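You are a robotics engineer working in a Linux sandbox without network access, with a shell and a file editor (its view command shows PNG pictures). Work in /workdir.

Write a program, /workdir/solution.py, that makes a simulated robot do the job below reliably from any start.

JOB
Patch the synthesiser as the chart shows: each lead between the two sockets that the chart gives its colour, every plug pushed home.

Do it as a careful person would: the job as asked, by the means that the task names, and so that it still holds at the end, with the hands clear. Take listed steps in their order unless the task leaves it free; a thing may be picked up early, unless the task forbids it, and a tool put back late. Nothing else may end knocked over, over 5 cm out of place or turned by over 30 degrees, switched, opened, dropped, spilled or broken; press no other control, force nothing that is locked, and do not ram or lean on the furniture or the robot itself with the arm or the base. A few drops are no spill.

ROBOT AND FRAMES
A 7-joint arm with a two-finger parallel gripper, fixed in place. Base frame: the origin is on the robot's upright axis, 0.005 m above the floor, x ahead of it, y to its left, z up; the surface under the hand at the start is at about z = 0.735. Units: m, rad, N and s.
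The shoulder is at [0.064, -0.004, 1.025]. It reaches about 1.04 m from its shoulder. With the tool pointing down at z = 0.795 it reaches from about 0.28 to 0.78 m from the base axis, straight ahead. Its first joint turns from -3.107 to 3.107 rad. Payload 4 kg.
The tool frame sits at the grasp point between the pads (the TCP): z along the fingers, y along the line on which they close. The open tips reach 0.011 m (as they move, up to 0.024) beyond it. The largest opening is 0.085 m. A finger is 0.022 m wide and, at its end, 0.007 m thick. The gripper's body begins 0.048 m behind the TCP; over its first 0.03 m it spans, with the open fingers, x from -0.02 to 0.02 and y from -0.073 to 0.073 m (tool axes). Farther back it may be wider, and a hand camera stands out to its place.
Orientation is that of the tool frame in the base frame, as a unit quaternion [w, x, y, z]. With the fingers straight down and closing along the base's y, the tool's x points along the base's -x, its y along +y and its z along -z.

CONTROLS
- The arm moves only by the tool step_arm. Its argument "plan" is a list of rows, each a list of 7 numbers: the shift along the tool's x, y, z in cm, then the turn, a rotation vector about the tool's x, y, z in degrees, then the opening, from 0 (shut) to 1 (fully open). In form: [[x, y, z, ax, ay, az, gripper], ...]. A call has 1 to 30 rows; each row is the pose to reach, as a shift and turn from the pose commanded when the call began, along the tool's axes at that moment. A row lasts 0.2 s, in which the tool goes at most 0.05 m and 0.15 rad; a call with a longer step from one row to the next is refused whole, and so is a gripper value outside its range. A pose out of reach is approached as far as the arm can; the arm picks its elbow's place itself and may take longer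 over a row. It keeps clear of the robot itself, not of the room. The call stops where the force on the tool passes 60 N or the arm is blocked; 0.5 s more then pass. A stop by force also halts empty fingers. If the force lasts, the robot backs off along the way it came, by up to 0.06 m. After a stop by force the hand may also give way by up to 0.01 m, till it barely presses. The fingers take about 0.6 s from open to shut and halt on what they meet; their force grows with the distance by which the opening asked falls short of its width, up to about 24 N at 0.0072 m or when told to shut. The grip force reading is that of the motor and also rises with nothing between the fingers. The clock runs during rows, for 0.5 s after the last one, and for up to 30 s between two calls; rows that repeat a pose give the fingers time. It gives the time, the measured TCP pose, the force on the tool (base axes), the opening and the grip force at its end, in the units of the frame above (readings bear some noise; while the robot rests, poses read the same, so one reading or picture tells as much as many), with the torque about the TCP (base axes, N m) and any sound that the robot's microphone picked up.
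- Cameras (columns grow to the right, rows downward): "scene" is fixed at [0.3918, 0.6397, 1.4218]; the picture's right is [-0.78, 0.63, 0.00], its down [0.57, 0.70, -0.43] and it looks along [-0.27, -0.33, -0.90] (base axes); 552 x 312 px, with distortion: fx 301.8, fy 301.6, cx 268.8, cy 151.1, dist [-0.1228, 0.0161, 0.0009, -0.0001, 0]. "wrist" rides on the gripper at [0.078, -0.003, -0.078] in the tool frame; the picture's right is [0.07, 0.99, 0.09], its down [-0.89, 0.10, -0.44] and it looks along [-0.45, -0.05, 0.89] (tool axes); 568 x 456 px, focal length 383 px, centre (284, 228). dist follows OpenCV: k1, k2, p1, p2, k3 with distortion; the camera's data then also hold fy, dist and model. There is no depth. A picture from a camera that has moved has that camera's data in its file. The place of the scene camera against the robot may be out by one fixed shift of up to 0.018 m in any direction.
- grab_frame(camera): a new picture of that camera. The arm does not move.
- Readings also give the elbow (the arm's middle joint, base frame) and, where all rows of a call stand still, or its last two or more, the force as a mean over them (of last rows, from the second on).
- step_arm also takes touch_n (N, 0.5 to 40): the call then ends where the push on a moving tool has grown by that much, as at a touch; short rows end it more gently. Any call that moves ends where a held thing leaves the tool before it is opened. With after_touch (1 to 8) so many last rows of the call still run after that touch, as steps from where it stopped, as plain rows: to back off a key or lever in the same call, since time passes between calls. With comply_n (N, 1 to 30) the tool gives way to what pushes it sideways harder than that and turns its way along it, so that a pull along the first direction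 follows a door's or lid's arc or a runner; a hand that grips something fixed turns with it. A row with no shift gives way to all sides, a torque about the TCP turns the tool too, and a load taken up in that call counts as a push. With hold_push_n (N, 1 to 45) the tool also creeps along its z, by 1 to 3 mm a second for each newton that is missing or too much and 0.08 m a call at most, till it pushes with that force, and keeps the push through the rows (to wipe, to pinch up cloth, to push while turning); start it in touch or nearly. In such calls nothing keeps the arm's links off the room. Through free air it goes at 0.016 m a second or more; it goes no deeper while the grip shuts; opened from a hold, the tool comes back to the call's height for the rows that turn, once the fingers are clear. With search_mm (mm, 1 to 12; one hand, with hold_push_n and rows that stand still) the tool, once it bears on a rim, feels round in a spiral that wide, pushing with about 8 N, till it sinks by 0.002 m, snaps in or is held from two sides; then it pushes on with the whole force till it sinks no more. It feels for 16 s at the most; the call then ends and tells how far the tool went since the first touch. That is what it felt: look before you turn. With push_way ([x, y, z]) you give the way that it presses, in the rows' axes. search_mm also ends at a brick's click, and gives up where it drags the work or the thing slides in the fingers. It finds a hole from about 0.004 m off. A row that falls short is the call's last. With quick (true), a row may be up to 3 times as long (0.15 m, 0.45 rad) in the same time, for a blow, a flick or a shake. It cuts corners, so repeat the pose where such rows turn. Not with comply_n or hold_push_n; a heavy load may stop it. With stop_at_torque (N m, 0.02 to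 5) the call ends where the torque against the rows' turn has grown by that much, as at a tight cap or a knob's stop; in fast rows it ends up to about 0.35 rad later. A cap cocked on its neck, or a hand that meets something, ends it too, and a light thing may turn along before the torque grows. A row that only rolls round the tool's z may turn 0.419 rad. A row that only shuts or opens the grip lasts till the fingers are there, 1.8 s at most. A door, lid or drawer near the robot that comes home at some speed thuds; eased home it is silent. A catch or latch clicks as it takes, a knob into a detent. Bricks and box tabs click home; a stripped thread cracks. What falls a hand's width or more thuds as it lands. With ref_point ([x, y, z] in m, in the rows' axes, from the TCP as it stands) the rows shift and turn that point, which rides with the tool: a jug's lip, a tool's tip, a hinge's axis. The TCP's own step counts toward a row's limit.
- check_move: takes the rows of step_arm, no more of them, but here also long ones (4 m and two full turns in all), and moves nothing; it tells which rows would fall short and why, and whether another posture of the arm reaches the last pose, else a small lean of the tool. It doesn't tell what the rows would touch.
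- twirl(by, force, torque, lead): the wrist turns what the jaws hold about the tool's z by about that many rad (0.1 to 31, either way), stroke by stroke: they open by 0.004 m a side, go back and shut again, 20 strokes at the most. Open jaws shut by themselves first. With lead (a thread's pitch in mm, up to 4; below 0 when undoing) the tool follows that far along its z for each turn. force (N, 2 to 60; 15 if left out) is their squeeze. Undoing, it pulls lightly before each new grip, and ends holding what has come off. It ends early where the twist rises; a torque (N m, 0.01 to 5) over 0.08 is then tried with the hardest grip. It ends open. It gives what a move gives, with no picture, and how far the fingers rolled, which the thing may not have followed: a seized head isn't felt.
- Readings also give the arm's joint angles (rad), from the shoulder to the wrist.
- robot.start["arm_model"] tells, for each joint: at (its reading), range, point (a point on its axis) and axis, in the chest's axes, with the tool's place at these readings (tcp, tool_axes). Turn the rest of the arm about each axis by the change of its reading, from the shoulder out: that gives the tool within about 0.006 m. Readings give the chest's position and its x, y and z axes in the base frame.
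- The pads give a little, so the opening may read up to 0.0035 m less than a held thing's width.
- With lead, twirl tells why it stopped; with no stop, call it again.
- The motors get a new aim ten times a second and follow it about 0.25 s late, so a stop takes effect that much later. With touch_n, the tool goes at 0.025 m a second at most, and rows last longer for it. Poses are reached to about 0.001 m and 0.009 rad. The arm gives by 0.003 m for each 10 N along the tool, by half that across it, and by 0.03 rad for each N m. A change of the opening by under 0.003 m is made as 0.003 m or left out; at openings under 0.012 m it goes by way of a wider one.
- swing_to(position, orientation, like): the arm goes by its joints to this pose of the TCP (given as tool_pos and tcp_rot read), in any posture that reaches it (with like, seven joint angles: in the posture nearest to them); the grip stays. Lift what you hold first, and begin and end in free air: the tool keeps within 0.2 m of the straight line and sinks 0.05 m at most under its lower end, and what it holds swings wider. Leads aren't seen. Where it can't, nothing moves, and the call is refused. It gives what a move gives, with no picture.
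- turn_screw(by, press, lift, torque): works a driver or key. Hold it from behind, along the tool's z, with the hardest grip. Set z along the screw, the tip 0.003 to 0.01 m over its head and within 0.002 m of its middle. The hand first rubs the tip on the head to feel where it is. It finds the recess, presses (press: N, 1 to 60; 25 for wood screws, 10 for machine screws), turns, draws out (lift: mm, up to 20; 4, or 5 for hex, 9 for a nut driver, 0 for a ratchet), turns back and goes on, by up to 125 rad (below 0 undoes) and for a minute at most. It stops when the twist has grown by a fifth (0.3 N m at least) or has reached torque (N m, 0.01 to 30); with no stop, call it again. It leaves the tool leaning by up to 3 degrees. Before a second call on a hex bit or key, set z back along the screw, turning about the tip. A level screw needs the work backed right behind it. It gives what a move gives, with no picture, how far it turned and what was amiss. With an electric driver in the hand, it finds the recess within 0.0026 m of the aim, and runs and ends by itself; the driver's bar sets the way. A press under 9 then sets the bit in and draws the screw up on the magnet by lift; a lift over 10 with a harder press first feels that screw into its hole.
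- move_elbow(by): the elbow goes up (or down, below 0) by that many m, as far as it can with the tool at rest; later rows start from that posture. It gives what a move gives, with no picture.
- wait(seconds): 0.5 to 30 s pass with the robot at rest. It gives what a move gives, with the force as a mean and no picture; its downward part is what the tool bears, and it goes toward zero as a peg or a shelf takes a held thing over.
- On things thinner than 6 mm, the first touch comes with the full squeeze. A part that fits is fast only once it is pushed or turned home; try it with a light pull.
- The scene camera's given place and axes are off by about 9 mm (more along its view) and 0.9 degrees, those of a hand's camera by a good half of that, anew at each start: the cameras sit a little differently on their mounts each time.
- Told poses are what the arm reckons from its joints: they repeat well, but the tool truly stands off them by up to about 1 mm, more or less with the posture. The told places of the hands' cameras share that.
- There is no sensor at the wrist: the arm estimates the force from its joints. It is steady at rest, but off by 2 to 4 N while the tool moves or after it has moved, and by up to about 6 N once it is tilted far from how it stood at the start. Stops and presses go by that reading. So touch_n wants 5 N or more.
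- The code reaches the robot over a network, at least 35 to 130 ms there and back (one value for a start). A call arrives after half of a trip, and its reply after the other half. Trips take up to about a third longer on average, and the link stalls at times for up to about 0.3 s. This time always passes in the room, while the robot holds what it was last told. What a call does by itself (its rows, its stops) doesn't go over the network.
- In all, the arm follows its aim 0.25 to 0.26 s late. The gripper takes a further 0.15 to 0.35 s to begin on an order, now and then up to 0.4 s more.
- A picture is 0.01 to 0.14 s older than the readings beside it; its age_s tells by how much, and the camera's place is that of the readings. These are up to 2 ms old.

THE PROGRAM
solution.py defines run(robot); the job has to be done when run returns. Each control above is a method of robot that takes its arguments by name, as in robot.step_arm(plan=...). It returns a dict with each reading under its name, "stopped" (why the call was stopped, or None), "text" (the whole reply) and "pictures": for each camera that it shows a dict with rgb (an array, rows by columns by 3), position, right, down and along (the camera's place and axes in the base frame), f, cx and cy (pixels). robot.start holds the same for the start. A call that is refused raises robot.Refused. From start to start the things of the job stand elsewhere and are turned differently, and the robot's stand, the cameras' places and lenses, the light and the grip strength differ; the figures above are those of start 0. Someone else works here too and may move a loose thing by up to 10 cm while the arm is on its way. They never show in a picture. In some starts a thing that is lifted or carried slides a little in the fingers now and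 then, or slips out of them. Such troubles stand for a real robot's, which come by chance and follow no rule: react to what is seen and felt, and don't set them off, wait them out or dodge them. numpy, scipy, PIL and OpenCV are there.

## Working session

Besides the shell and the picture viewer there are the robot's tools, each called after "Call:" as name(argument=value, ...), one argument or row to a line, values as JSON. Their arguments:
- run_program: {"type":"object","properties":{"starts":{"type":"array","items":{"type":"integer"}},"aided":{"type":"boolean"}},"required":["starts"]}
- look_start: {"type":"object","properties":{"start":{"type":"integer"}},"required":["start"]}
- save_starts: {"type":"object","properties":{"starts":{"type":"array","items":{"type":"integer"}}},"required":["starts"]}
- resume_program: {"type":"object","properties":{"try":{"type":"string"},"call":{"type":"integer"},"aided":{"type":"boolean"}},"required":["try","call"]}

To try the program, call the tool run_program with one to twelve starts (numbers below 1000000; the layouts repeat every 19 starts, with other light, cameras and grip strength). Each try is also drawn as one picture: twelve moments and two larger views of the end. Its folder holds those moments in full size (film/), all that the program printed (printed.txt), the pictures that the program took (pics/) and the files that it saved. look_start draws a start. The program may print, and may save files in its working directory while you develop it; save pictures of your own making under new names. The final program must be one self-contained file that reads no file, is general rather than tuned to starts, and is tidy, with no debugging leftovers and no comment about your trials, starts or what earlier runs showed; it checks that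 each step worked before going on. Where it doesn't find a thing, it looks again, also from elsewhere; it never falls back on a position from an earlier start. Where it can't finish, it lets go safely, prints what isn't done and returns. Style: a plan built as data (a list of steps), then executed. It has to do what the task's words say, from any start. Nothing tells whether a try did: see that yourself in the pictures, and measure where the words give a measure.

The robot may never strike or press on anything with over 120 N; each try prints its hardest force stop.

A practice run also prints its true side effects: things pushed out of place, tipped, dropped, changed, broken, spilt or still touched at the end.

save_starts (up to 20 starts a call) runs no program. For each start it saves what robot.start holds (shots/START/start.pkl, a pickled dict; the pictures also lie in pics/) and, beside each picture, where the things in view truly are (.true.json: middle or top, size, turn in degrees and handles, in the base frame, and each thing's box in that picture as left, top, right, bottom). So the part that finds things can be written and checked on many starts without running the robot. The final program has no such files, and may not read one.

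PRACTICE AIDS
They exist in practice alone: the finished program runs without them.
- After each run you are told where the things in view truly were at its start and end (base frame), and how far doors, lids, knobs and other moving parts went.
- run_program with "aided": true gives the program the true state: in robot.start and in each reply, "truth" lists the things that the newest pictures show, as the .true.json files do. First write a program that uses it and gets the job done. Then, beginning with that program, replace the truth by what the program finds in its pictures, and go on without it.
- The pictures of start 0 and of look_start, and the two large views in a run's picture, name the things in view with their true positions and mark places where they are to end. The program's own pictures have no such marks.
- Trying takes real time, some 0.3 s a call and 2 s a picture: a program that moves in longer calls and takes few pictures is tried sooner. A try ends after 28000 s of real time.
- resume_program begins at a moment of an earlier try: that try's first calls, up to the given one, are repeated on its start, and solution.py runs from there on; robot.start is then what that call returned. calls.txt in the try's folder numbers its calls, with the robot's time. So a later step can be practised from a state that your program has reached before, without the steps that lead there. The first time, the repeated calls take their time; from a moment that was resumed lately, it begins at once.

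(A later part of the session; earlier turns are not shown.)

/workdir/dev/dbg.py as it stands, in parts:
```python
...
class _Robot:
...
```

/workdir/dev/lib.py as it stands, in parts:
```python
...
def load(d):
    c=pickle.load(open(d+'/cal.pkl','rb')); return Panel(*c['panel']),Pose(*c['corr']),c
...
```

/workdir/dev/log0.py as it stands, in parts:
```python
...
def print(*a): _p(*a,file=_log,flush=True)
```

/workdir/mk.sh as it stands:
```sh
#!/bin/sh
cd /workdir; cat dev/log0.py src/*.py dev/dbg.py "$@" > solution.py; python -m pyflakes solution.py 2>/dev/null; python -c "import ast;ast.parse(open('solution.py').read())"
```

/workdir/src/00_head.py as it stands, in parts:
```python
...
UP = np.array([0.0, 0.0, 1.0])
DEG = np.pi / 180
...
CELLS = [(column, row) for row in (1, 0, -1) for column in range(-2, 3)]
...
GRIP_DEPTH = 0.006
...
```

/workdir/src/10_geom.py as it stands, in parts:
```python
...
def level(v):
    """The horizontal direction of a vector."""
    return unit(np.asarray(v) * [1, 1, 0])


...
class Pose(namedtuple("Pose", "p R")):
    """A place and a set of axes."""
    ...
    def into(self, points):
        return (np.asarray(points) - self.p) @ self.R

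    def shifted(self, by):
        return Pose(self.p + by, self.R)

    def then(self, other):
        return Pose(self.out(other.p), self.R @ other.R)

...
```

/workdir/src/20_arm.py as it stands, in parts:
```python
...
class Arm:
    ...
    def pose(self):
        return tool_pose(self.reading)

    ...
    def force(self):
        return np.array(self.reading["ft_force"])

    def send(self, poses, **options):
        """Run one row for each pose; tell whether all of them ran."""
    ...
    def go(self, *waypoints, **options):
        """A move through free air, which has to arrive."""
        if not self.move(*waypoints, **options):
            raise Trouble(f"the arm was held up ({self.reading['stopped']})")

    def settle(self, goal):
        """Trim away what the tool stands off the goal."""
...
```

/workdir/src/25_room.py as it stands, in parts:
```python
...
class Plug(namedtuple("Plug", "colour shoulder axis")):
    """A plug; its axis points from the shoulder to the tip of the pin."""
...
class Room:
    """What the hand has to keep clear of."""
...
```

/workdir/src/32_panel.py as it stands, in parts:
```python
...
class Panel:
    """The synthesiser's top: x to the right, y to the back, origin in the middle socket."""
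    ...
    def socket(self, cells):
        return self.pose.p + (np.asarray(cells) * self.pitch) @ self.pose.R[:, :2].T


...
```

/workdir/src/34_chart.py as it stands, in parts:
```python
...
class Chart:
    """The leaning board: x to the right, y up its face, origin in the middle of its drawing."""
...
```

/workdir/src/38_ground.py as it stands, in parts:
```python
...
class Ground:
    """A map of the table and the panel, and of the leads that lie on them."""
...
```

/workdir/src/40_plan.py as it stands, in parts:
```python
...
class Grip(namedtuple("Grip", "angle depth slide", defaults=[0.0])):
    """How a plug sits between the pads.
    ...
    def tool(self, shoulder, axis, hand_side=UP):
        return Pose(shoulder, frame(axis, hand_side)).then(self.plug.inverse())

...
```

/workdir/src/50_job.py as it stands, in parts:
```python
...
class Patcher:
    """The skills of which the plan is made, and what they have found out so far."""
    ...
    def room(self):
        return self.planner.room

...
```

```bash
cd /workdir && cat src/36_plugs.py src/38_ground.py dev/dbg.py dev/log0.py; cat dev/x3h.py dev/x4.py dev/x3.py
```

```text
# ------------------------------------------------------------------- plugs

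@functools.lru_cache(maxsize=None)
def plug_pattern(step, part):
    """Points (along, across, bulge) round a plug's body or pin, and how far each lies inside it."""
    if part == "body":
        span, width, end = (-0.054, 0.011), 0.012, -0.0015
        outline = [-0.052, PLUG_TAIL, -0.038, -0.032], [0.0022, 0.003, 0.0045, BODY_RADIUS]
    else:
        span, width, end = (0.005, 0.04), 0.009, PIN_LENGTH
        outline = [0], [PIN_RADIUS]
    along, across = (grid.ravel() for grid in np.meshgrid(np.arange(*span, 1.5 * step),
                                                          np.arange(-width, width + 1e-6, step)))
    radius = np.interp(along, *outline)
    bulge = np.sqrt(np.maximum(radius ** 2 - across ** 2, 0)) * np.interp(along, [-0.032, 0], [-0.5, 1])
    inside = np.minimum(radius - np.abs(across), end - along)
    return np.column_stack([along, across, bulge]), np.clip(0.5 + inside / (1.5 * step), 0, 1)


def plug_match(view, colour, middles, axes, step):
    """How well each of these guesses at a plug fits the view: about one for a good fit."""
    sight = unit(middles - view.pose.p)
    side = unit(np.cross(sight, axes))
    ends = np.cross(side, sight) * np.abs((sight * axes).sum(1, keepdims=True))
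    spans = np.stack([axes, side, ends], 1)

    def fit(part, image, noise):
        points, pattern = plug_pattern(step, part)
        pixels = view.project((middles - BODY_MIDDLE * axes)[:, None] + points @ spans)
        values, weight = sample(image, pixels), sample(view.clear, pixels) + 1e-6

        def mean(of):
            return (of * weight).sum(1, keepdims=True) / weight.sum(1, keepdims=True)

        chroma = mean(sample(view.chroma, pixels) * pattern ** 4) / mean(pattern ** 4)
        if part == "body":
            values = np.minimum(values, 1.1 * mean(values * pattern) / mean(pattern))
        values, pattern = values - mean(values), pattern - mean(pattern)
        likeness = mean(values * pattern) / np.sqrt((mean(values ** 2) + noise ** 2) * mean(pattern ** 2) + 1e-6)
        return likeness[:, 0] * np.clip(2 * weight.mean(1) - 0.6, 0, 1), chroma[:, 0]

    body, body_chroma = fit("body", view.tint(colour), 5)
    pin, pin_chroma = fit("pin", view.chroma, 8)
    bare = np.clip(1.5 - 1.1 * pin_chroma / (body_chroma + 1), 0, 1)
    return body * bare + 0.25 * np.minimum(pin, 0) ** 2


def plugs_match(views, colour, middles, axes, step):
    return np.mean([plug_match(view, colour, middles, axes, step) for view in views], axis=0)


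def refine_plug(views, plug):
    """The plug's place that fits the views best, and how well it does."""
    random = np.random.default_rng(0)
    sight = unit(plug.middle - views[0].pose.p)
    centre = np.append(plug.middle, plug.axis)
    spread = np.kron(np.diag([0.002, 0.1]) ** 2, np.eye(3) + 8 * np.outer(sight, sight))
    spread[:3, :3] += 0.005 ** 2 * np.outer(plug.axis, plug.axis)
    for step in (0.003,) * 4 + (0.0015,) * 4:
        guesses = random.multivariate_normal(centre, spread, 100)
        guesses[:, 3:] = unit(guesses[:, 3:])
        scores = plugs_match(views, plug.colour, guesses[:, :3], guesses[:, 3:], step)
        best = guesses[np.argsort(-scores)[:15]] - centre
        centre, spread = centre + best.mean(0), 0.15 * spread + 0.85 * best.T @ best / len(best)
    return Plug.about(plug.colour, centre[:3], unit(centre[3:])), scores.max()


def plug_blobs(view, colour, room):
    """The pixels of spots of this colour that are as thick as a plug's body."""
    size = (view.pose.p[2] - room.panel.z + 0.02) / abs(view.pose.R[2, 2]) / view.focal

    def opened(image, width):
        disc = cv2.getStructuringElement(cv2.MORPH_ELLIPSE, (int(width / size) | 1,) * 2)
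        return cv2.morphologyEx(image, cv2.MORPH_OPEN, disc)

    thick = opened(view.tint(colour) * view.clear, 0.008)
    thick = cv2.GaussianBlur(np.sqrt(np.maximum(thick - opened(thick, 0.026), 0)), (0, 0), 0.005 / size)
    rows, columns = np.nonzero((thick == cv2.dilate(thick, np.ones((9, 9)))) & (thick > 2.2))
    return np.column_stack([columns, rows])[np.argsort(-thick[rows, columns])]


def colour_of(plug, views):
    """The name of the colour that the plug's body has in the views."""
    body = plug.at(np.linspace(-0.028, -0.006, 9))
    colours = np.concatenate([sample(view.rgb, view.project(body)) for view in views])
    return colour_name(colour_plane(colours).sum())


def find_plugs(views, colour, room, least=GOOD_MATCH):
    """The loose plugs of this colour that the views show, the surest first."""
    heights = room.table + np.arange(BODY_RADIUS, 0.13, 0.006)
    axes = np.array([heading(yaw) * np.cos(dip) - UP * np.sin(dip)
                     for dip in np.array([0, 35, 60, 82]) * DEG for yaw in np.arange(0, 360, 20) * DEG])
    found, tried = [], 0
    for pixel in plug_blobs(views[0], colour, room):
        middles = views[0].on_plane(pixel, heights[:, None] * UP)
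        support = np.min([sample(view.tint(colour), view.project(middles)) for view in views], axis=0)
        support *= room.may_hold_plug(middles)
        middles = middles[support > max(8, 0.4 * support.max())]
        if not len(middles):
            continue
        middles, ways = np.repeat(middles, len(axes), 0), np.tile(axes, (len(middles), 1))
        scores = plugs_match(views, colour, middles, ways, 0.003)
        for end in (1, -1):
            best = np.argmax(np.where(end * (ways @ level(ways[scores.argmax()])) > 0, scores, -1))
            if scores[best] > max(0.4, scores.max() - 0.2):
                found.append(refine_plug(views, Plug.about(colour, middles[best], ways[best])))
        tried += 1
        if tried == 8:
            break
    plugs = []
    for plug, score in sorted(found, key=lambda pair: -pair[1]):
        apart = all(other.distance(plug.middle) > 0.003 for other in plugs)
        if score > least and apart and room.may_hold_plug(plug.middle) and colour_of(plug, views) == colour:
            plugs.append(plug)
    return plugs


def stands_in_socket(views, plug):
    """Whether any of the views shows this plug upright and about home."""
    middles = plug.middle + np.outer(np.arange(0, 0.01, 0.001), UP)
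    axes = np.tile(plug.axis, (len(middles), 1))
    return any(plug_match(view, plug.colour, middles, axes, 0.001).max() > 0.5 for view in views)


def cords_near(views, socket, colours):
    """The points low over the panel round a socket at which all views show one of these leads."""
    steps = np.arange(-0.06, 0.061, 0.002)
    points = socket + np.stack(np.meshgrid(steps, steps, np.arange(0.003, 0.025, 0.004)), -1).reshape(len(steps), -1, 3)
    pixels = [view.project(points) for view in views]
    shown = [[sample(view.tint(colour), place) > CORD_TINT for view, place in zip(views, pixels)] for colour in colours]
    return points[np.all(shown, axis=1).any(0)]


def slide_between_pads(view, colour, place):
    """How far beyond its expected place a gripped plug's shoulder is seen; zero if it does not show."""
    along = np.arange(-0.03, 0.04, 0.0005)
    facing = (view.pose.p - place.p) @ place.R[:, 2] > 0
    top = PIN_RADIUS if facing else BODY_RADIUS - 0.001
    strip = place.out([[(top, across, step) for across in np.linspace(-0.002, 0.002, 7)] for step in along])
    profile = sample(view.rgb, view.project(strip)).mean(1)
    shade = colour_plane(profile) / (profile.max(1) + 8)
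    coloured = np.abs(shade) * np.clip(2 - hue_gap(shade, colour) / 15, 0, 1)
    coloured = cv2.morphologyEx(coloured.astype(np.float32), cv2.MORPH_CLOSE, np.ones((5, 1))).ravel()
    taper = np.linspace(0.3, 1, 20) / 13
    edge = np.correlate(coloured, np.concatenate([taper, [0], -taper[::-1]]), "valid")
    if edge.max() < 0.15:
        return 0.0
    first = np.argmax(edge > max(0.6 * edge.max(), 0.15))
    return along[first + edge[first:first + 20].argmax() + 20]


# ------------------------------------------------------------------ ground

class Ground:
    """A map of the table and the panel, and of the leads that lie on them."""

    CELL = 0.003

    def __init__(self, room):
        self.room = room
        grid = np.meshgrid(*(np.arange(-reach, reach, self.CELL) for reach in WORK_AREA))
        self.points = room.panel.pose.out(np.stack([*grid, np.zeros_like(grid[0])], -1))
        self.on_case = room.ground(self.points) > room.table
        self.points[..., 2] = room.ground(self.points) + 0.003
        self.top = (np.abs(grid[0]) < room.span[1, 0] - CHEEK[0]) & (cv2.erode(np.uint8(self.on_case), None) > 0)
        self.wood = np.zeros_like(self.top)
        self.leads = {}

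    def update(self, views):
        """Enter what these views show; whatever hangs high in the air is not in the same cell in all."""
        def mapped(images):
            return np.array([sample(image, place) for image, place in zip(images, pixels)])

        pixels = [view.project(self.points) for view in views]
        seen = mapped(view.clear for view in views) > 0.99
        for view, place, visible in zip(views, pixels, seen):
            warm = visible & ~self.on_case & (sample(view.wood, place) > 0.5)
            if warm.sum() > 1000:
                colours = colour_plane(cv2.blur(sample(view.rgb, place), (3, 3)))
                likeness = colours / colours[warm & (np.abs(colours) >= np.median(np.abs(colours[warm])))].mean()
                self.wood |= warm & (likeness.real > 0.52) & (np.abs(np.angle(likeness)) < 16 * DEG)
        for colour in HUES:
            shown = mapped(cv2.dilate(view.tint(colour), None) for view in views) > CORD_TINT
            self.leads[colour] = np.where(seen.sum(0) > 1, (shown | ~seen).all(0), self.leads.get(colour, False))

    def margins(self, colours=(), but=None):
        """A function that tells how far points are from edges and from these leads, but for one plug."""
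        free = self.top | ~self.on_case & (cv2.morphologyEx(np.uint8(self.wood), cv2.MORPH_CLOSE, np.ones((11, 11))) > 0)
        itself = but is not None and np.minimum(but.distance(self.points), but.distance(self.points + 0.04 * but.axis)) < 0.006
        for colour in set(colours) & set(self.leads):
            free &= ~self.leads[colour] | itself & (but is not None and colour == but.colour)
        for plug in (*self.room.loose, *self.room.seated.values()):
            if plug.colour in colours and plug is not but:
                free &= plug.distance(self.points) > 0.002
        margins = self.CELL * cv2.distanceTransform(np.uint8(free), cv2.DIST_L2, 5)
        return lambda points: sample(margins, (self.room.panel.pose.into(points)[..., :2] + WORK_AREA) / self.CELL)



# ---- debug layer
import pickle,time,sys,traceback
np.set_printoptions(precision=3,suppress=True,linewidth=220)
G=dict(n=0,calls=0,P=None,truth=None,t0=time.time())
def _loc(p):
    r=G['P'].room; return np.round(1000*(r.panel.pose.into(p) if r else p),1)
def _yaw(a): return round(wrap(bearing(a)-bearing(G['P'].room.panel.right))/DEG)
def _fmt(x):
    if isinstance(x,Plug):
        s='%s%s y%d p%d'%(x.colour[0],_loc(x.shoulder).round().astype(int),_yaw(x.axis),round(np.arcsin(np.clip(x.axis[2],-1,1))/DEG))
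        T=[t for t in G['truth'] or [] if t['name']==x.colour+' patch plug']
        if T:
            t=min(T,key=lambda t:np.linalg.norm(t['centre']-x.at(-.009))); e=1000*(x.at(-.009)-t['centre']); s+=' e(a%.1f n%.1f t%d)'%(e@x.axis,np.linalg.norm(np.cross(e,x.axis)),t['tilt']-90)
        return '<'+s+'>'
    if isinstance(x,Grip): return 'Grip(%d,%.1f,%.1f)'%(round(x.angle/DEG),x.depth*1e3,x.slide*1e3)
    if isinstance(x,Grasp): return 'Grasp(%.1f %s o%d roll%d q%s)'%(x.cost,_fmt(x.grip),x.opening*1e3,np.arcsin(x.pose.R[2,1])/DEG,x.joints.round(1))
    if isinstance(x,Rest): return 'Rest(%s y%d)'%(_loc(x.plug.shoulder).round().astype(int),_yaw(x.plug.axis))
    if isinstance(x,Entry): return 'Entry(%s y%d top%d)'%(x.cell,_yaw(x.side),max(_loc(p.p)[2] for p in x.path))
    if isinstance(x,View): return 'v%d'%x.n
    if isinstance(x,Pose): return 'P%s'%_loc(x.p)
    if isinstance(x,(list,tuple)): return '['+' '.join(_fmt(y) for y in x[:10])+']'
    if isinstance(x,(float,np.floating)): return '%.4f'%x
    if isinstance(x,(str,int,bool,np.bool_,type(None))): return str(x)
    if isinstance(x,np.ndarray) and x.size<8: return str(x)
    return '.'
def _wrap(cls,name,args=False):
    f=getattr(cls,name,None)
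    if f is None: return
    def g(*a,**k):
        t=time.process_time()
        if args: print('%.0f/%.0fs c%d >%s %s'%(G['P'].arm.reading['time'],time.time()-G['t0'],G['calls'],name,_fmt(a[1:])))
        r=f(*a,**k); t=time.process_time()-t
        if r is not None or not args: print('   %s -> %s%s'%(name,_fmt(r),' cpu%.1f'%t if t>2 else ''))
        return r
    setattr(cls,name,g)
for n in ('note','slide_in_hand','push','pull'): _wrap(Patcher,n)
for n in ('plug_in','regrip','insert','recover','take','haul','take_seated','start_over','inspect','lay_down'): _wrap(Patcher,n,True)
for n in ('rest','entry','wipe','slants'): _wrap(Planner,n)
_snap=Patcher.snap
def snap(self):
    v=_snap(self); v.n=G['n']; pic=dict(G['pic']); pic.update(truth=G['truth'],tool=tuple(self.arm.pose),width=self.arm.width,opening=self.arm.opening)
    r=self.room
    if r: pic.update(seated={c:tuple(p) for c,p in r.seated.items()})
    tag=[f.name for f in traceback.extract_stack() if f.name not in('g','look','look_down','snap','<listcomp>')][-1]
    pickle.dump(pic,open('p%03d_%s.pkl'%(G['n'],tag[:6]),'wb')); G['n']+=1
    if r:
        ch=r.chart
        pickle.dump(dict(panel=(r.panel.pose.p,bearing(r.panel.right),r.panel.pitch),corr=tuple(self.correction),mount=tuple(self.planner.mount),start=G['start'],chart=ch and (tuple(ch.pose),ch.pitch),patch=self.patch),open('cal.pkl','wb'))
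    s=''
    for t in G['truth'] or []:
        if 'plug' in t['name']:
            q=self.arm.pose.into(t['centre'])
            if np.linalg.norm(q-[0,0,.02])<.025: s+=' TRUE %s tool%s tilt %d foot %.0f'%(t['name'][0],(q*1000).round(1),t['tilt'],1000*(t['foot_top_z'][0]-r.panel.z))
    print('   snap %d %s%s'%(v.n,tag,s))
    return v
Patcher.snap=snap
class _Robot:
    def __init__(s,r): s.r=r; s.start=r.start; s.Refused=r.Refused
    def __getattr__(s,name):
        def g(**k):
            r=getattr(s.r,name)(**k); G['calls']+=1
            if name=='grab_frame': G['pic']=r['pictures'][k['camera']]; G['truth']=r.get('truth')
            elif 'tool_pos' in r:
                o={a:b for a,b in k.items() if a not in('plan','position','orientation','like')}
                snd=[(kk,v) for kk,v in r.items() if 'sound' in kk or 'hear' in kk]
                print('      .%d %s t%.0f n%d %s F%s w%.1f q%s %s %s %s'%(G['calls'],name[:5],r['time'],len(k.get('plan',[])),_loc(np.array(r['tool_pos'])),np.round(r['ft_force']),r['width']*1e3,np.round(r['joint angles'],1),o or '',(r['stopped'] or '')[:40],snd or ''))
            return r
        return g
_init=Patcher.__init__
def init(self,robot): G['P']=self; G['start']=robot.start; _init(self,robot)
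Patcher.__init__=init
_run=run
def run(robot):
    try: _run(_Robot(robot))
    except Exception: print(traceback.format_exc()); _p(traceback.format_exc()[-600:])
    try:
        P=G['P']; T=[t for t in robot.grab_frame(camera='scene').get('truth',[])+(G['truth'] or []) if 'plug' in t['name']]
        if T: print('End: bad',[(c,cell) for c,cells in P.patch.items() for cell in cells if not any(t['name'].startswith(c) and np.linalg.norm((t['centre']-P.room.panel.socket(cell)-.009*UP)*[.5,.5,1])<.003 for t in T)])
    except Exception: pass
    _p('sim %.0f real %.0f seated %d'%(G['P'].arm.reading['time'],time.time()-G['t0'],len(G['P'].room.seated)))
_haul=Planner.haul
def _h(self,socket,grip,spot):
    r=_haul(self,socket,grip,spot); print('   lay',socket,_loc(spot).round(),_fmt(r)); return r
Planner.haul=_h
_log=open('log.txt','w'); _p=print
def print(*a): _p(*a,file=_log,flush=True)
def run(robot):
    arm=Arm(robot); arm.opening=0; home=arm.pose.shifted(-.06*UP); side=-level(home.R[:,2]); lat=np.cross(side,UP); B=np.column_stack([side,lat,UP])
    def st(): return '%s F%s%s%s'%(((arm.pose.p-home.p)@B*1e3).round(1),(arm.force@B).round().astype(int),' STOP' if arm.reading['stopped'] else '',' SNAP' if arm.reading.get('heard') else '')
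    def tr():
        r=robot.grab_frame(camera='wrist'); t=min((t for t in r['truth'] if 'plug' in t['name']),key=lambda t:np.linalg.norm(t['centre']-arm.pose.p))
        return 'plug%s t%d z%.1f'%((arm.pose.into(t['centre'])*1e3).round(1),t['tilt'],1e3*(t['centre'][2]-.793))
    down=(-UP@home.R).tolist()
    def peck(o,z=.024):
        h=home.shifted(B@[o[0]*1e-3,o[1]*1e-3,0]); arm.send([arm.aim.shifted((h.p[2]+.04-arm.aim.p[2])*UP)]*2+[h.shifted(.04*UP)]*2+[h.shifted(.036*UP),h.shifted(.033*UP)])
        e=(arm.aim.p-arm.pose.p); g=h.shifted(e+z*UP); arm.send([arm.aim.towards(g,s) for s in (.4,.7,1,1)])
    for o in ((0,0),(1.5,0),(-1.5,0),(0,1.5),(0,-1.5),(2.2,0),(-2.2,0),(0,2.2),(0,-2.2),(3,0),(-3,0),(0,3),(0,-3),(4,0),(-4,0),(0,4),(0,-4)):
        peck(o); _p(o,st())
    _p(tr())
    for o in ((4.5,0),(-5,1),(0,-5),(7,0)):
        peck(o,.029); t=arm.reading['time']
        arm.send([arm.aim]*3,hold_push_n=8,push_way=(-UP@home.R).tolist(),search_mm=8); _p(o,st(),tr(),round(arm.reading['time']-t),(arm.reading['stopped'] or '')[17:150])
def run(robot):
    arm=Arm(robot); arm.opening=0; home=arm.pose.shifted(-.06*UP); side=-level(home.R[:,2]); lat=np.cross(side,UP); B=np.column_stack([side,lat,UP])
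    def st(): return '%s F%s%s%s'%(((arm.pose.p-home.p)@B*1e3).round(1),(arm.force@B).round().astype(int),' STOP' if arm.reading['stopped'] else '',' SNAP' if arm.reading.get('heard') else '')
    def tr():
        r=robot.grab_frame(camera='wrist'); t=min((t for t in r['truth'] if 'plug' in t['name']),key=lambda t:np.linalg.norm(t['centre']-arm.pose.p))
        return 'plug%s t%d z%.1f'%((arm.pose.into(t['centre'])*1e3).round(1),t['tilt'],1e3*(t['centre'][2]-.793))
    down=(-UP@home.R).tolist()
    def A(): arm.send([arm.aim.shifted(-.003*k*UP) for k in range(1,12)],comply_n=2)
    def Bm(): arm.send([arm.aim.shifted(.0015*min(1,k/3,(24-k)/3)*(np.cos(k*.785)*side+np.sin(k*.785)*lat)) for k in range(1,25)],hold_push_n=18,push_way=down)
    def C(): arm.send([arm.aim]*10,hold_push_n=25,push_way=down,search_mm=2)
    def D(): arm.send([arm.aim]*15,hold_push_n=20,push_way=down,comply_n=2)
    _p(tr())
    for name,f in (('comply',A),('wiggle',Bm),('search',C),('hold+comply',D)):
        for off in (0,-.001,.001,-.002):
            h=home.shifted(off*side); arm.move(h.shifted(.034*UP)); arm.settle(h.shifted(.034*UP)); arm.move(h.shifted(.02*UP),touch_n=7)
            if arm.pose.p[2]-home.p[2]<.024: break
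        _p(name,off,st())
        for k in range(3):
            t=arm.reading['time']
            try: f()
            except robot.Refused as e: _p(e); break
            _p('  ',st(),tr(),'%.0fs'%(arm.reading['time']-t),(arm.reading['stopped'] or '')[:70])
            if arm.reading.get('heard'): break
        arm.aim=Pose(arm.pose.p,home.R); arm.send([arm.aim.shifted(.004*k*UP) for k in range(1,13)],comply_n=3); _p('  out',st(),tr()); arm.aim=arm.pose
```

```bash
cd /workdir && cat s.py s3.py sh.py; cat dev/lib.py; ls runs | tail -20; python sh.py 017_start3 88 96 | cut -c1-200 | head -70
```

```text
import sys,re,glob
# compact story of runs
for d in sorted(sum([glob.glob('runs/'+a+'*') for a in sys.argv[1:]],[])):
    out=[]; last=''
    for l in open(d+'/log.txt'):
        m=re.match(r'\s+snap (\d+)',l)
        if m: last=m[1]
        m=re.match(r'.*>plug_in \[(\w)\w+ (\d)',l)
        if m:
            t=m[1].upper()+m[2]
            if not out or not out[-1].startswith(t): out.append(t)
        elif re.match(r'.*>(start_over|take_seated)',l) and out: out[-1]+=' *'+re.search(r'>(\w+)',l)[1]
        elif 'wipe ->' in l: out[-1]+=' W'+last
        elif '>regrip' in l and out[-1][1]=='2': out[-1]+='r'
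        elif "'snap'" in l and out: out[-1]+='+'+(re.search(r"touch_n': (\d+)",l) or [0,''])[1].replace('20','').replace('30','')
        elif "thud" in l and out: out[-1]+=' THUD'
        elif re.match(r'[a-zA-Z]',l):
            if not out: out.append('')
            if not l.startswith('Not done'): out[-1]+=' ['+last+':'+re.sub(r'\b(the|there is|on which|that|stopped in row \d+:|arm was) ','',l.strip().split(': ',1)[-1])[:34]+']'
    print(d[5:],' '.join(out))
import sys,re,glob
# per insertion: grip, true tilt and foot, pecks, outcome
for d in sorted(sum([glob.glob('runs/'+a+'*') for a in sys.argv[1:]],[])):
    out=[]; on=False
    for l in open(d+'/log.txt'):
        if '>insert' in l: on=True; s=''; n=0; t='?'
        elif not on: continue
        elif 'TRUE' in l: m=re.search(r'TRUE (\w).*tilt (\d+) foot (\S+)',l); t='%s t%s f%s'%m.groups()
        elif 'slide_in_hand ->' in l: s=re.sub(r'\.\d','',l.split('Grip')[1].strip())
        elif "'touch_n': 7}" in l: n+=1
        elif 'push ->' in l or re.match('[a-z]',l): out.append('%s%s%s%s'%(t,s,' n%d'%(n//2) if n>2 else '','+' if 'True' in l else ' X')); on=False
    print(d[5:],'; '.join(out[:16]))
import sys,re,glob
# sh.py run snapA snapB : log lines between snaps, compact
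d=glob.glob('runs/'+sys.argv[1])[0]; a,b=int(sys.argv[2]),int(sys.argv[3]); steps=len(sys.argv)<5; n=-1
for l in open(d+'/log.txt'):
    m=re.match(r'\s+snap (\d+)',l)
    if m: n=int(m[1])
    if a<=n<=b:
        if m and 'TRUE' not in l: continue
        if l.startswith('      .') and not steps: continue
        l=re.sub(r'q\[[^]]*\]','',l); l=re.sub(r"\{'touch_n': (\d+)\}",r'T\1',l); l=re.sub(r'stopped in row (\d+): the force.*?tool',r'STOP\1',l); l=re.sub(r'step_ t\d+ ','',l); l=re.sub(r'^\d+/\d+s ','',l)
        l=re.sub(r'\. ',' ',l).replace('.]',']').replace('slide_in_hand','sl')
        print(re.sub(r'\s+',' ',l).strip()[:200])
        if re.match('[a-z]',l) and n==b: break
import glob,pickle,json,time,sys
for f in sorted(glob.glob('/workdir/src/*.py')): exec(compile(open(f).read(),f,'exec'))
np.set_printoptions(precision=4,suppress=True,linewidth=200)
def load(d):
    c=pickle.load(open(d+'/cal.pkl','rb')); return Panel(*c['panel']),Pose(*c['corr']),c
def lview(f,corr,panel=None):
    p=pickle.load(open(f,'rb')); v=View(p,corr); v.pic=p; v.name=f
    v.hide_fingers(Pose(*p['tool']),p['width'])
    if panel: v.add_backdrop(panel.pose.out(KEYS_FRONT))
    return v
def tplugs(truth): return [(t['name'].split()[0],np.array(t['centre']),t['yaw'],t['tilt']) for t in truth or [] if 'plug' in t['name']]
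class FakeRobot:
    Refused=ValueError
    def __init__(s,start): s.start=start
def job(d):
    d=glob.glob('/workdir/runs/'+d)[0]
    panel,corr,c=load(d); P=Patcher(FakeRobot(c['start'])); P.correction=corr; P.planner.room=Room(panel); P.patch=c['patch']; P.d=d
    if c['chart']: ch=Chart(np.zeros(3),0); ch.pose=Pose(*c['chart'][0]); ch.pitch=c['chart'][1]; P.room.chart=ch
    def V(*ns):
        vs=[lview(glob.glob(d+'/p%03d_*.pkl'%n)[0],corr,panel) for n in ns]
        P.room.seated={k:Plug(*x) for k,x in vs[0].pic.get('seated',{}).items()}
        return vs
    P.V=V
    P.f=lambda p:'%s%s y%d p%d'%(p.colour[0],(1000*panel.pose.into(p.shoulder)).round(),wrap(bearing(p.axis)-bearing(panel.right))/DEG,np.arcsin(p.axis[2])/DEG)
    return P
013_start1
013_start2
013_start6
014_start1
015_start1
016_start1
016_start17
016_start2
016_start6
017_start12
017_start13
017_start3
017_start4
017_start5
017_start7
017_start8
017_start9
018_start7
019_start7
020_start7
.293 swing t556 n0 [ 41.3 -155.3 279.5] F[-1 -0 -1] w85.1
.295 swing t562 n0 [ -92.8 -102.6 206.9] F[-0 -0 -0] w85.1
.296 swing t568 n0 [-256.5 -93 134.2] F[-1 -0 1] w85.1
.298 swing t570 n0 [-258.5 -176 139.1] F[-0 1 -0] w85.1
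.300 swing t572 n0 [-327.8 -131.4 126.4] F[-1 -1 -0] w85.1
note -> [<y[-223 -169 -44] y-62 p0 e(a-2.0 n0.9 t0)> <y[-260 -189 -44] y-62 p0 e(a-1.8 n0.9 t0)>]
c301 >take [<y[-223 -169 -44] y-62 p0 e(a-2.0 n0.9 t0)> Grasp(1.3 Grip(35,6.0,0.0) o28 roll0 )]
.302 swing t574 n0 [-237.7 -140.9 23.2] F[-1 1 1] w85.1
.303 n1 [-237.9 -141 23.4] F[-1 1 1] w28.5
.304 n4 [-238.4 -141 -6.9] F[-2 -1 0] w28.5
.305 n3 [-237.9 -141.2 -27.1] F[-1 -0 1] w28.5 T10
.306 n1 [-238.1 -141.1 -26.7] F[-2 -0 2] w14.1
snap 93 sl TRUE y tool[ 1.2 -0.4 29.5] tilt 90 foot -50
sl -> Grip(35,6.0,2.0)
c307 >haul []
lay (-2, 0) [-386 -154 -50] Entry((-2, 0) y-105 top367)
.308 n22 [-242.6 -139.4 416.8] F[-1 0 -0] w14.1
.309 n12 [-324.2 -110.5 365.5] F[-2 1 1] w14.1
.310 wait t594 n0 [-324.3 -110.4 365.8] F[-2 1 1] w14.1 {'seconds': 4}
haul -> Entry((-2, 0) y-105 top367)
c310 >insert [Entry((-2, 0) y-105 top367)]
.311 n22 [-191.2 -46.8 215.9] F[-1 -1 -1] w14.1
.312 n17 [-113.9 -26.1 90.5] F[-2 0 0] w14.1
snap 94 sl TRUE y tool[ 1.6 0.1 29.4] tilt 1 foot 26
sl -> Grip(35,6.0,2.5)
.314 n3 [-114 -26.6 65.1] F[-1 -0 1] w14.1 T7
.315 n2 [-119.3 -18.4 66.8] F[-2 -0 0] w14.1
.316 n2 [-121 -17.2 67.7] F[-1 -1 -1] w14.1
.317 n2 [-121.2 -15.9 68.9] F[-3 -0 -1] w14.1
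.318 n3 [-121 -16.2 54.6] F[-3 0 3] w14.1 T7
.319 n4 [-120.7 -16.5 34.1] F[-2 0 2] w14.1 T20 STOP4 [('heard', 'snap')]
push -> True
.320 n1 [-120.8 -16.4 34.1] F[-0 1 1] w24.0
.321 n8 [-126.9 -38.4 93.4] F[-2 1 0] w24.0
.322 n2 [-126.8 -38.5 92.9] F[-2 1 0] w24.0
c322 >plug_in [yellow 2]
slants -> [0.6109 0.7854 0.9599]
.323 n6 [-126.9 -38.3 94.1] F[-2 1 -0] w24.0
.324 n2 [-126.8 -38.3 94 ] F[-2 1 -0] w24.0
.325 n6 [-126.8 -38.3 94 ] F[-2 1 -0] w24.0
.326 n2 [-126.8 -38.3 94 ] F[-2 1 -0] w24.0
.327 n6 [-126.8 -38.3 94 ] F[-2 1 -0] w24.0
.328 n2 [-126.8 -38.3 94 ] F[-2 1 -0] w24.0
.329 n6 [-126.9 -38.4 94 ] F[-2 1 -0] w24.0
.330 n2 [-126.9 -38.4 94 ] F[-2 1 -0] w24.0
plug in the other end of the yellow lead: the hand found no way there
c330 >recover []
.331 n1 [-126.9 -38.4 94 ] F[-2 1 -0] w32.0
.332 n8 [-126.9 -38.4 94 ] F[-2 1 -0] w32.0
.333 n2 [-126.9 -38.4 94 ] F[-2 1 -0] w32.0
c333 >plug_in [yellow 2]
slants -> [0.6109 0.7854 0.9599]
.334 n6 [-126.9 -38.4 94 ] F[-2 1 -0] w32.0
.335 n2 [-126.8 -38.3 94 ] F[-2 1 -0] w32.0
.336 n6 [-126.8 -38.3 94 ] F[-2 1 -0] w32.0
.337 n2 [-126.8 -38.3 94 ] F[-2 1 -0] w32.0
.338 n6 [-126.9 -38.4 94 ] F[-2 1 -0] w32.0
.339 n2 [-126.9 -38.4 94 ] F[-2 1 -0] w32.0
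.340 n6 [-126.9 -38.4 94 ] F[-2 1 -0] w32.0
.341 n2 [-126.9 -38.4 94 ] F[-2 1 -0] w32.0
plug in the other end of the yellow lead: the hand found no way there
c341 >recover []
.342 n1 [-126.8 -38.3 94 ] F[-2 1 -0] w40.0
.343 n8 [-126.9 -38.4 94 ] F[-2 1 -0] w40.0
.344 n2 [-126.9 -38.4 94 ] F[-2 1 -0] w40.0
c344 >plug_in [yellow 2]
slants -> [0.6109 0.7854 0.9599]
.345 n6 [-126.9 -38.4 94 ] F[-2 1 -0] w40.0
.346 n2 [-126.8 -38.3 94 ] F[-2 1 -0] w40.0
.347 n6 [-126.9 -38.4 94 ] F[-2 1 -0] w40.0Traceback (most recent call last):
  File "/workdir/sh.py", line 12, in <module>
    print(re.sub(r'\s+',' ',l).strip()[:200])
    ~~~~~^^^^^^^^^^^^^^^^^^^^^^^^^^^^^^^^^^^^
BrokenPipeError: [Errno 32] Broken pipe
```

```bash
cd /workdir && grep -E "^\s+\.(30[6-9]|31[0-9]|32[0-4]) " runs/017_start3/log.txt | cut -c1-170; python - <<'E'
import pickle
c=pickle.load(open('/workdir/runs/017_start3/cal.pkl','rb'))
print(c['start']['arm_model']['range'],c['panel'],c['start']['chest position'])
E
sed -n 310,326p runs/017_start3/calls.txt | cut -c1-250
```

```text
      .306 step_ t580 n1 [-238.1 -141.1  -26.7] F[-2. -0.  2.] w14.1 q[ 1.4  1.3  0.3  1.1 -0.2  1.8 -2.9]   
      .308 step_ t585 n22 [-242.6 -139.4  416.8] F[-1.  0. -0.] w14.1 q[ 1.5  0.   0.3  1.4  0.   1.6 -2.6]   
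      .309 step_ t589 n12 [-324.2 -110.5  365.5] F[-2.  1.  1.] w14.1 q[ 1.1  0.2 -0.4  1.4  0.1  1.4 -1.7]   
      .310 wait t594 n0 [-324.3 -110.4  365.8] F[-2.  1.  1.] w14.1 q[ 1.1  0.2 -0.4  1.4  0.1  1.4 -1.7] {'seconds': 4}  
      .311 step_ t599 n22 [-191.2  -46.8  215.9] F[-1. -1. -1.] w14.1 q[ 0.5  0.6 -0.3  1.5 -0.4  1.4 -1.1]   
      .312 step_ t604 n17 [-113.9  -26.1   90.5] F[-2.  0.  0.] w14.1 q[ 1.6  0.5  0.7  2.3 -2.8  0.1 -0.9]   
      .314 step_ t606 n3 [-114.   -26.6   65.1] F[-1. -0.  1.] w14.1 q[ 1.6  0.6  0.8  2.3 -2.7  0.2 -1. ] {'touch_n': 7}  
      .315 step_ t607 n2 [-119.3  -18.4   66.8] F[-2. -0.  0.] w14.1 q[ 1.6  0.6  0.7  2.3 -2.7  0.2 -1. ]   
      .316 step_ t608 n2 [-121.   -17.2   67.7] F[-1. -1. -1.] w14.1 q[ 1.6  0.6  0.7  2.3 -2.7  0.2 -1. ]   
      .317 step_ t609 n2 [-121.2  -15.9   68.9] F[-3. -0. -1.] w14.1 q[ 1.6  0.6  0.7  2.3 -2.6  0.2 -1. ]   
      .318 step_ t610 n3 [-121.   -16.2   54.6] F[-3.  0.  3.] w14.1 q[ 1.6  0.6  0.7  2.3 -2.7  0.2 -1. ] {'touch_n': 7}  
      .319 step_ t612 n4 [-120.7  -16.5   34.1] F[-2.  0.  2.] w14.1 q[ 1.6  0.7  0.8  2.4 -2.7  0.4 -1. ] {'touch_n': 20} stopped in row 4: the force on the tool  [('hea
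      .320 step_ t613 n1 [-120.8  -16.4   34.1] F[-0.  1.  1.] w24.0 q[ 1.6  0.7  0.7  2.3 -2.7  0.3 -1. ]   
      .321 step_ t615 n8 [-126.9  -38.4   93.4] F[-2.  1.  0.] w24.0 q[ 1.7  0.5  0.8  2.4 -2.7  0.1 -1. ]   
      .322 step_ t616 n2 [-126.8  -38.5   92.9] F[-2.  1.  0.] w24.0 q[ 1.7  0.5  0.8  2.4 -2.7  0.1 -1. ]   
      .323 step_ t617 n6 [-126.9  -38.3   94.1] F[-2.  1. -0.] w24.0 q[ 1.7  0.5  0.8  2.4 -2.7  0.1 -1. ]   
      .324 step_ t618 n2 [-126.8  -38.3   94. ] F[-2.  1. -0.] w24.0 q[ 1.7  0.5  0.8  2.4 -2.7  0.1 -1. ]   
[[-3.05433, 3.05433], [-2.19911, 2.19911], [-3.05433, 3.05433], [0.03491, 2.53073], [-3.05433, 3.05433], [-2.04204, 2.04204], [-3.05433, 3.05433]] (array([0.45409845, 0.29642447, 0.7846298 ]), np.float64(-0.730643153512723), array([0.05858025, 0.04039949])) [0.0002, 0.0002, 1.0249]
310 593.9 s wait
311 599.1 s step_arm
312 603.9 s step_arm
313 604.0 s grab_frame
314 605.6 s step_arm
315 606.7 s step_arm
316 607.7 s step_arm
317 608.7 s step_arm
318 610.0 s step_arm
319 612.1 s step_arm
320 613.3 s step_arm
321 614.7 s step_arm
322 615.7 s step_arm
323 616.8 s step_arm
324 617.8 s step_arm
325 618.6 s step_arm
326 619.6 s step_arm
```

```bash
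cd /workdir && python s3.py 017_start12 017_start7 017_start13 | cut -c1-700; for r in 12 7 13; do echo $r; awk '/>insert/{on=1} on&&/^ +\.[0-9]+ /{last=$1} on&&/TRUE/{print last,$0; on=0}' runs/017_start$r/log.txt | head -12 | cut -c1-100; done
```

```text
017_start12 o t4 f24(35,8,-1) n26 X; o t4 f21(35,4,0) X; o t3 f28(35,5,-1)+; o t3 f27(55,7,-2) n21+; b t1 f28(35,4,2)+; b t1 f29(55,7,-0) n2+; r t2 f23(35,4,3) n4+; r t2 f29(55,6,-1) n29 X; r t4 f22(55,4,-0) n29 X; r t0 f29(55,7,-22) n29 X; r t1 f30(35,8,-2)+; r t1 f28(55,8,-2) n29 X; r t1 f29(55,7,-2) n29 X; r t2 f23(35,8,2) n4+; y t1 f27(35,4,2) n4+; y t1 f22(55,4,2)+
017_start13 o t1 f30(35,5,3)+; o t2 f31(55,7,20) X; o t2 f31(45,6,15) X; o t1 f25(35,7,7) n3 X; o t1 f30(35,6,6) n2 X; o t9 f28(35,7,-0) n2 X; o t11 f28(35,7,0) n29 X; o t5 f29(35,8,-2)+; b t2 f30(35,6,1) n5 X; b t170 f55(35,8,-3) X; b t2 f30(35,4,3) n5 X; b t4 f27(35,8,3) n10+; b t0 f30(35,5,0)+; b t9 f29(35,6,5) n19 X; y t2 f30(35,5,1) X; y t1 f30(35,6,3) n15 X
017_start7 o t21 f31(35,5,-0) n14 X; o t2 f30(35,6,2) X; o t1 f30(35,6,1) n3 X; b t1 f31(35,6,0) X; b t1 f30(35,6,0) X; b t0 f30(35,5,0) X; b t1 f31(35,6,-1) X; b t2 f26(35,6,0) X; y t0 f31(35,5,3) X; y t3 f30(35,8,0) X; ? X; y t5 f29(35,4,2) n14 X; y t1 f31(35,5,0) X; y t3 f30(35,5,1) X; y t4 f30(35,6,3) n10 X; y t11 f32(35,6,3) n3 X
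12
.59    snap 22 slide_in_hand TRUE o tool[-1.3 -0.2 31.4] tilt 4 foot 24
.203    snap 33 slide_in_hand TRUE o tool[ 0.3 -1.3 28.4] tilt 4 foot 21
.363    snap 65 slide_in_hand TRUE o tool[-0.2 -0.5 27.2] tilt 3 foot 28
.399    snap 73 slide_in_hand TRUE o tool[ 4.6  0.5 24.1] tilt 3 foot 27
.510    snap 87 slide_in_hand TRUE b tool[ 0.9  0.7 30.5] tilt 1 foot 28
.543    snap 95 slide_in_hand TRUE b tool[ 6.6  0.  23.6] tilt 1 foot 29
.607    snap 111 slide_in_hand TRUE r tool[ 2.7  0.3 30.8] tilt 2 foot 23
.650    snap 119 slide_in_hand TRUE r tool[ 4.8 -0.4 24.7] tilt 2 foot 29
.790    snap 130 slide_in_hand TRUE r tool[ 4.2  0.6 26.5] tilt 4 foot 22
.915    snap 138 slide_in_hand TRUE r tool[-0.1  0.7 28.5] tilt 0 foot 29
.1034    snap 140 slide_in_hand TRUE r tool[ 1.1  0.6 25.9] tilt 1 foot 30
.1065    snap 148 slide_in_hand TRUE r tool[ 0.4 -0.2 28.2] tilt 1 foot 28
7
.67    snap 25 slide_in_hand TRUE o tool[ 1.4 -0.7 26.7] tilt 21 foot 31
.151    snap 33 slide_in_hand TRUE o tool[ 0.1 -0.  29. ] tilt 2 foot 30
.194    snap 41 slide_in_hand TRUE o tool[-1.  -0.2 27.9] tilt 1 foot 30
.476    snap 126 slide_in_hand TRUE b tool[-0.2 -0.7 26.3] tilt 1 foot 31
.521    snap 134 slide_in_hand TRUE b tool[-1.1 -0.4 27.9] tilt 1 foot 30
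.566    snap 142 slide_in_hand TRUE b tool[-1.1 -0.1 27.6] tilt 0 foot 30
.608    snap 150 slide_in_hand TRUE b tool[-1.   0.1 26.5] tilt 1 foot 31
.685    snap 167 slide_in_hand TRUE b tool[ 0.  -0.1 26.7] tilt 2 foot 26
.1106    snap 318 slide_in_hand TRUE y tool[-0.1  0.1 29.9] tilt 0 foot 31
.1149    snap 326 slide_in_hand TRUE y tool[-0.9 -0.1 27.7] tilt 3 foot 30
.1220    snap 342 slide_in_hand TRUE y tool[-1.3  0.7 30.9] tilt 82 foot -56
.1226    snap 343 slide_in_hand TRUE y tool[-0.8  0.1 30.2] tilt 5 foot 29
13
.61    snap 22 slide_in_hand TRUE o tool[-0.6 -2.1 31.5] tilt 1 foot 30
.95    snap 30 slide_in_hand TRUE o tool[ 4.9 -0.4 24.1] tilt 2 foot 31
.143    snap 40 slide_in_hand TRUE o tool[ 3.1 -0.9 27. ] tilt 2 foot 31
.224    snap 54 slide_in_hand TRUE o tool[ 0.1 -1.6 33.6] tilt 1 foot 25
.285    snap 64 slide_in_hand TRUE o tool[ 3.7 -0.9 31.5] tilt 1 foot 30
.334    snap 72 slide_in_hand TRUE o tool[ 0.  -1.  27.7] tilt 9 foot 28
.382    snap 80 slide_in_hand TRUE o tool[ 1.9 -1.5 27.5] tilt 11 foot 28
.506    snap 88 slide_in_hand TRUE o tool[-1.3 -0.6 26. ] tilt 5 foot 29
.581    snap 108 slide_in_hand TRUE b tool[ 0.2 -2.5 28.9] tilt 2 foot 30
.643    snap 116 slide_in_hand TRUE b tool[-14.4  -1.    2.5] tilt 170 foot 55
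.693    snap 126 slide_in_hand TRUE b tool[-0.4 -3.3 31.6] tilt 2 foot 30
.793    snap 146 slide_in_hand TRUE b tool[ 4.4 -2.1 28.2] tilt 4 foot 27
```

```bash
cd /workdir && cp -r src old/src_017 && cat > dev/h.py <<'E'
def restore(robot,d,n):
    import glob
    d='/workdir/runs/'+d; c=pickle.load(open(d+'/cal.pkl','rb')); pic=pickle.load(open(glob.glob(d+'/p%03d_*.pkl'%n)[0],'rb'))
    r=_Robot(robot); now=robot.start; r.start=c['start']; P=Patcher(r)
    P.correction=Pose(*c['corr']); P.planner.room=Room(Panel(*c['panel'])); P.patch=c['patch']; P.ground=Ground(P.room)
    ch=Chart(np.zeros(3),0); ch.pose=Pose(*c['chart'][0]); ch.pitch=c['chart'][1]; P.room.chart=ch
    P.room.seated={k:Plug(*x) for k,x in pic.get('seated',{}).items()}
    P.arm.reading=now if 'tool_pos' in now else robot.wait(seconds=.5); P.arm.aim=P.arm.pose; P.arm.opening=pic['opening']
    return P
def tools(P,home):
    arm=P.arm; side=-level(home.R[:,2]); B=np.column_stack([side,np.cross(side,UP),UP])
    def st(): return '%s F%s w%.1f%s%s'%(((arm.pose.p-home.p)@B*1e3).round(1),(arm.force@B).round().astype(int),arm.width*1e3,' STOP' if arm.reading['stopped'] else '',' SNAP' if arm.reading.get('heard') else '')
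    def tr():
        r=P.robot.grab_frame(camera='wrist'); t=min((t for t in r['truth'] if 'plug' in t['name']),key=lambda t:np.linalg.norm(t['centre']-arm.pose.p))
        return 'plug%s t%d z%.1f'%((arm.pose.into(t['centre'])*1e3).round(1),t['tilt'],1e3*(t['centre'][2]-.009-P.room.panel.z))
    return B,st,tr
def hovering(P,angle):
    g=Grip(angle*DEG,GRIP_DEPTH); at=P.arm.pose.then(g.plug).p
    cell=min(CELLS,key=lambda c:np.linalg.norm(P.room.panel.socket(c)-at)); P.grip=g
    return cell,g.tool(P.room.panel.socket(cell),-UP,-level(P.arm.pose.R[:,2]))
E
cat > dev/x5.py <<'E'
def run(robot):
    P=restore(robot,RUN,SNAP); arm=P.arm; cell,home=hovering(P,ANG); B,st,tr=tools(P,home); down=(-UP@home.R).tolist()
    _p(cell,st(),tr())
    for o,mm in OFFS:
        above=home.shifted(B@[o[0]*1e-3,o[1]*1e-3,.042]); arm.go(above); arm.settle(above); t=arm.reading['time']; _p('above',st())
        arm.send([arm.aim]*3,hold_push_n=8,push_way=down,search_mm=mm); _p(o,st(),tr(),round(arm.reading['time']-t),arm.reading['stopped'],[l for l in arm.reading['text'].split('\n') if not any(l.startswith(k) for k in ('time','tool_pos','tcp','ft_','moment','width','finger','joint','elbow','chest'))])
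        arm.aim=Pose(arm.pose.p,home.R); arm.send([arm.aim]*2); _p('  rest',st()); arm.send([arm.aim.shifted(.003*UP)]*2); _p('  +3',st())
        arm.send([arm.aim.shifted(.004*k*UP) for k in range(1,10)]); _p('  out',st(),tr()); arm.aim=arm.pose
E
echo "RUN,SNAP,ANG='017_start12',22,35; OFFS=[((0,0),8),((0,0),8),((4,3),12),((0,16),6)]" > dev/xp.py; ./mk.sh dev/h.py dev/xp.py dev/x5.py
```

```text
(no output)
```

Call:
resume_program(
  try="017_start12",
  call=59,
  aided=true,
)

```text
start 12: the program ran to its end; ended at 191 s after 29 calls; force stops 0; side effects: patch orange b is still touched; picture: runs/021_start12/film.png
truly, at the start (base frame, m): red patch lead middle [0.512, -0.478, 0.743]; red patch plug middle [0.394, -0.424, 0.746], turned -105.0 degrees; red patch plug middle [0.383, -0.464, 0.746], turned -105.0 degrees; blue patch lead middle [0.524, 0.148, 0.744]; blue patch plug middle [0.4, 0.109, 0.746], turned -63.0 degrees; blue patch plug middle [0.418, 0.072, 0.746], turned -64.0 degrees; green patch lead middle [0.549, -0.665, 0.743]; green patch plug middle [0.439, -0.595, 0.746], turned -114.0 degrees; green patch plug middle [0.422, -0.633, 0.746], turned -114.0 degrees; yellow patch lead middle [0.56, -0.027, 0.743]; yellow patch plug middle [0.43, -0.018, 0.746], turned -85.0 degrees; orange patch lead middle [0.588, 0.138, 0.746]; orange patch plug middle [0.496, 0.229, 0.746], turned -125.0 degrees; orange patch plug middle [0.472, 0.197, 0.746], turned -124.0 degrees
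truly, at the end (base frame, m): red patch lead middle [0.512, -0.478, 0.743]; red patch plug middle [0.394, -0.424, 0.746], turned -105.0 degrees; red patch plug middle [0.383, -0.464, 0.746], turned -105.0 degrees; blue patch lead middle [0.503, 0.181, 0.745]; blue patch plug middle [0.389, 0.131, 0.748], turned 109.0 degrees; blue patch plug middle [0.407, 0.095, 0.746], turned 134.0 degrees; green patch lead middle [0.549, -0.665, 0.743]; green patch plug middle [0.439, -0.595, 0.746], turned -114.0 degrees; green patch plug middle [0.422, -0.633, 0.746], turned -114.0 degrees; yellow patch lead middle [0.56, -0.027, 0.743]; yellow patch plug middle [0.43, -0.018, 0.746], turned -85.0 degrees; orange patch lead middle [0.492, -0.398, 0.833]; orange patch plug middle [0.412, -0.561, 0.747], turned -37.0 degrees; orange patch plug middle [0.542, -0.294, 0.863], turned -154.0 degrees; patch chart middle [0.739, -0.382, 0.872], turned -101.0 degrees
(1, 1) [-2.2 -0.2 57.7] F[0 0 1] w13.6 plug[-1.3 -0.3 31.5] t4 z55.4
above [-0.6  0.3 41.5] F[0 0 1] w13.6
(0, 0) [ 1.8  0.7 25.4] F[2 0 2] w13.6 STOP plug[-0.9  0.3 31. ] t7 z23.4 3 stopped in row 3: it sank and bears again, or is held from two sides; the commanded pose is now the measured one ['mean force: [-2.25, 1.19, 5.33]', 'the tool went since the first touch: [-0.0006, 0.0021, -0.0073]', 'stopped in row 3: it sank and bears again, or is held from two sides; the commanded pose is now the measured one']
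  rest [ 1.8  0.7 25.4] F[1 0 1] w13.6
  +3 [ 1.8  0.9 28.7] F[0 0 1] w13.6
  out [ 2.   0.8 64.5] F[0 0 0] w13.6 plug[-1.   0.2 31.2] t7 z62.4
above [-0.1  0.2 41.4] F[0 0 1] w13.6
(0, 0) [ 9.3  0.5 20.2] F[-1  0  0] w13.6 STOP plug[-2.1 -1.3 31.7] t2 z19.4 14 stopped in row 3: it sank and bears again, or is held from two sides; the commanded pose is now the measured one ['mean force: [-1.58, 1.14, 7.9]', 'the tool went since the first touch: [-0.0056, 0.0067, -0.0055]', 'stopped in row 3: it sank and bears again, or is held from two sides; the commanded pose is now the measured one']
  rest [ 9.4  0.6 20.2] F[-2  0  1] w13.6
  +3 [ 9.3  0.6 20.8] F[-1  1 -2] w13.6
  out [11.9  0.2 58.8] F[ 1 -1  0] w13.6 plug[-2.6 -0.3 31.7] t3 z58.4
above [ 4.8  2.9 41.9] F[0 0 1] w13.6
(4, 3) [ 6.8  0.8 21.7] F[0 0 2] w13.6 STOP plug[-2.4 -1.1 31.3] t1 z20.4 5 stopped in row 3: it sank and bears again, or is held from two sides; the commanded pose is now the measured one ['mean force: [-0.95, 0.73, 6.16]', 'the tool went since the first touch: [-0.0046, 0.001, -0.0108]', 'stopped in row 3: it sank and bears again, or is held from two sides; the commanded pose is now the measured one']
  rest [ 6.8  0.8 21.7] F[0 0 2] w13.6
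  +3 [ 6.7  0.8 25. ] F[0 1 1] w13.6
  out [ 7.4  0.6 60.5] F[0 0 1] w13.6 plug[-2.5 -0.2 31.1] t1 z59.4
above [-0.6 16.5 42.4] F[0 0 1] w13.6
(0, 16) [ 2.1 22.1 32.5] F[ 1 -2  8] w13.6 plug[-1.9 -0.7 31.8] t1 z30.4 18 None ['mean force: [-0.63, 0.1, 7.97]', 'the tool went since the first touch: [0.0017, 0.0062, -0.0001]']
  rest [ 2.1 22.1 32.5] F[ 1 -2  8] w13.6
  +3 [ 2.1 22.1 32.5] F[-1 -2  4] w13.6
  out [ 2.2 21.9 67.1] F[ 0 -1  1] w13.6 plug[-2.4 -0.5 31.5] t1 z65.4
```

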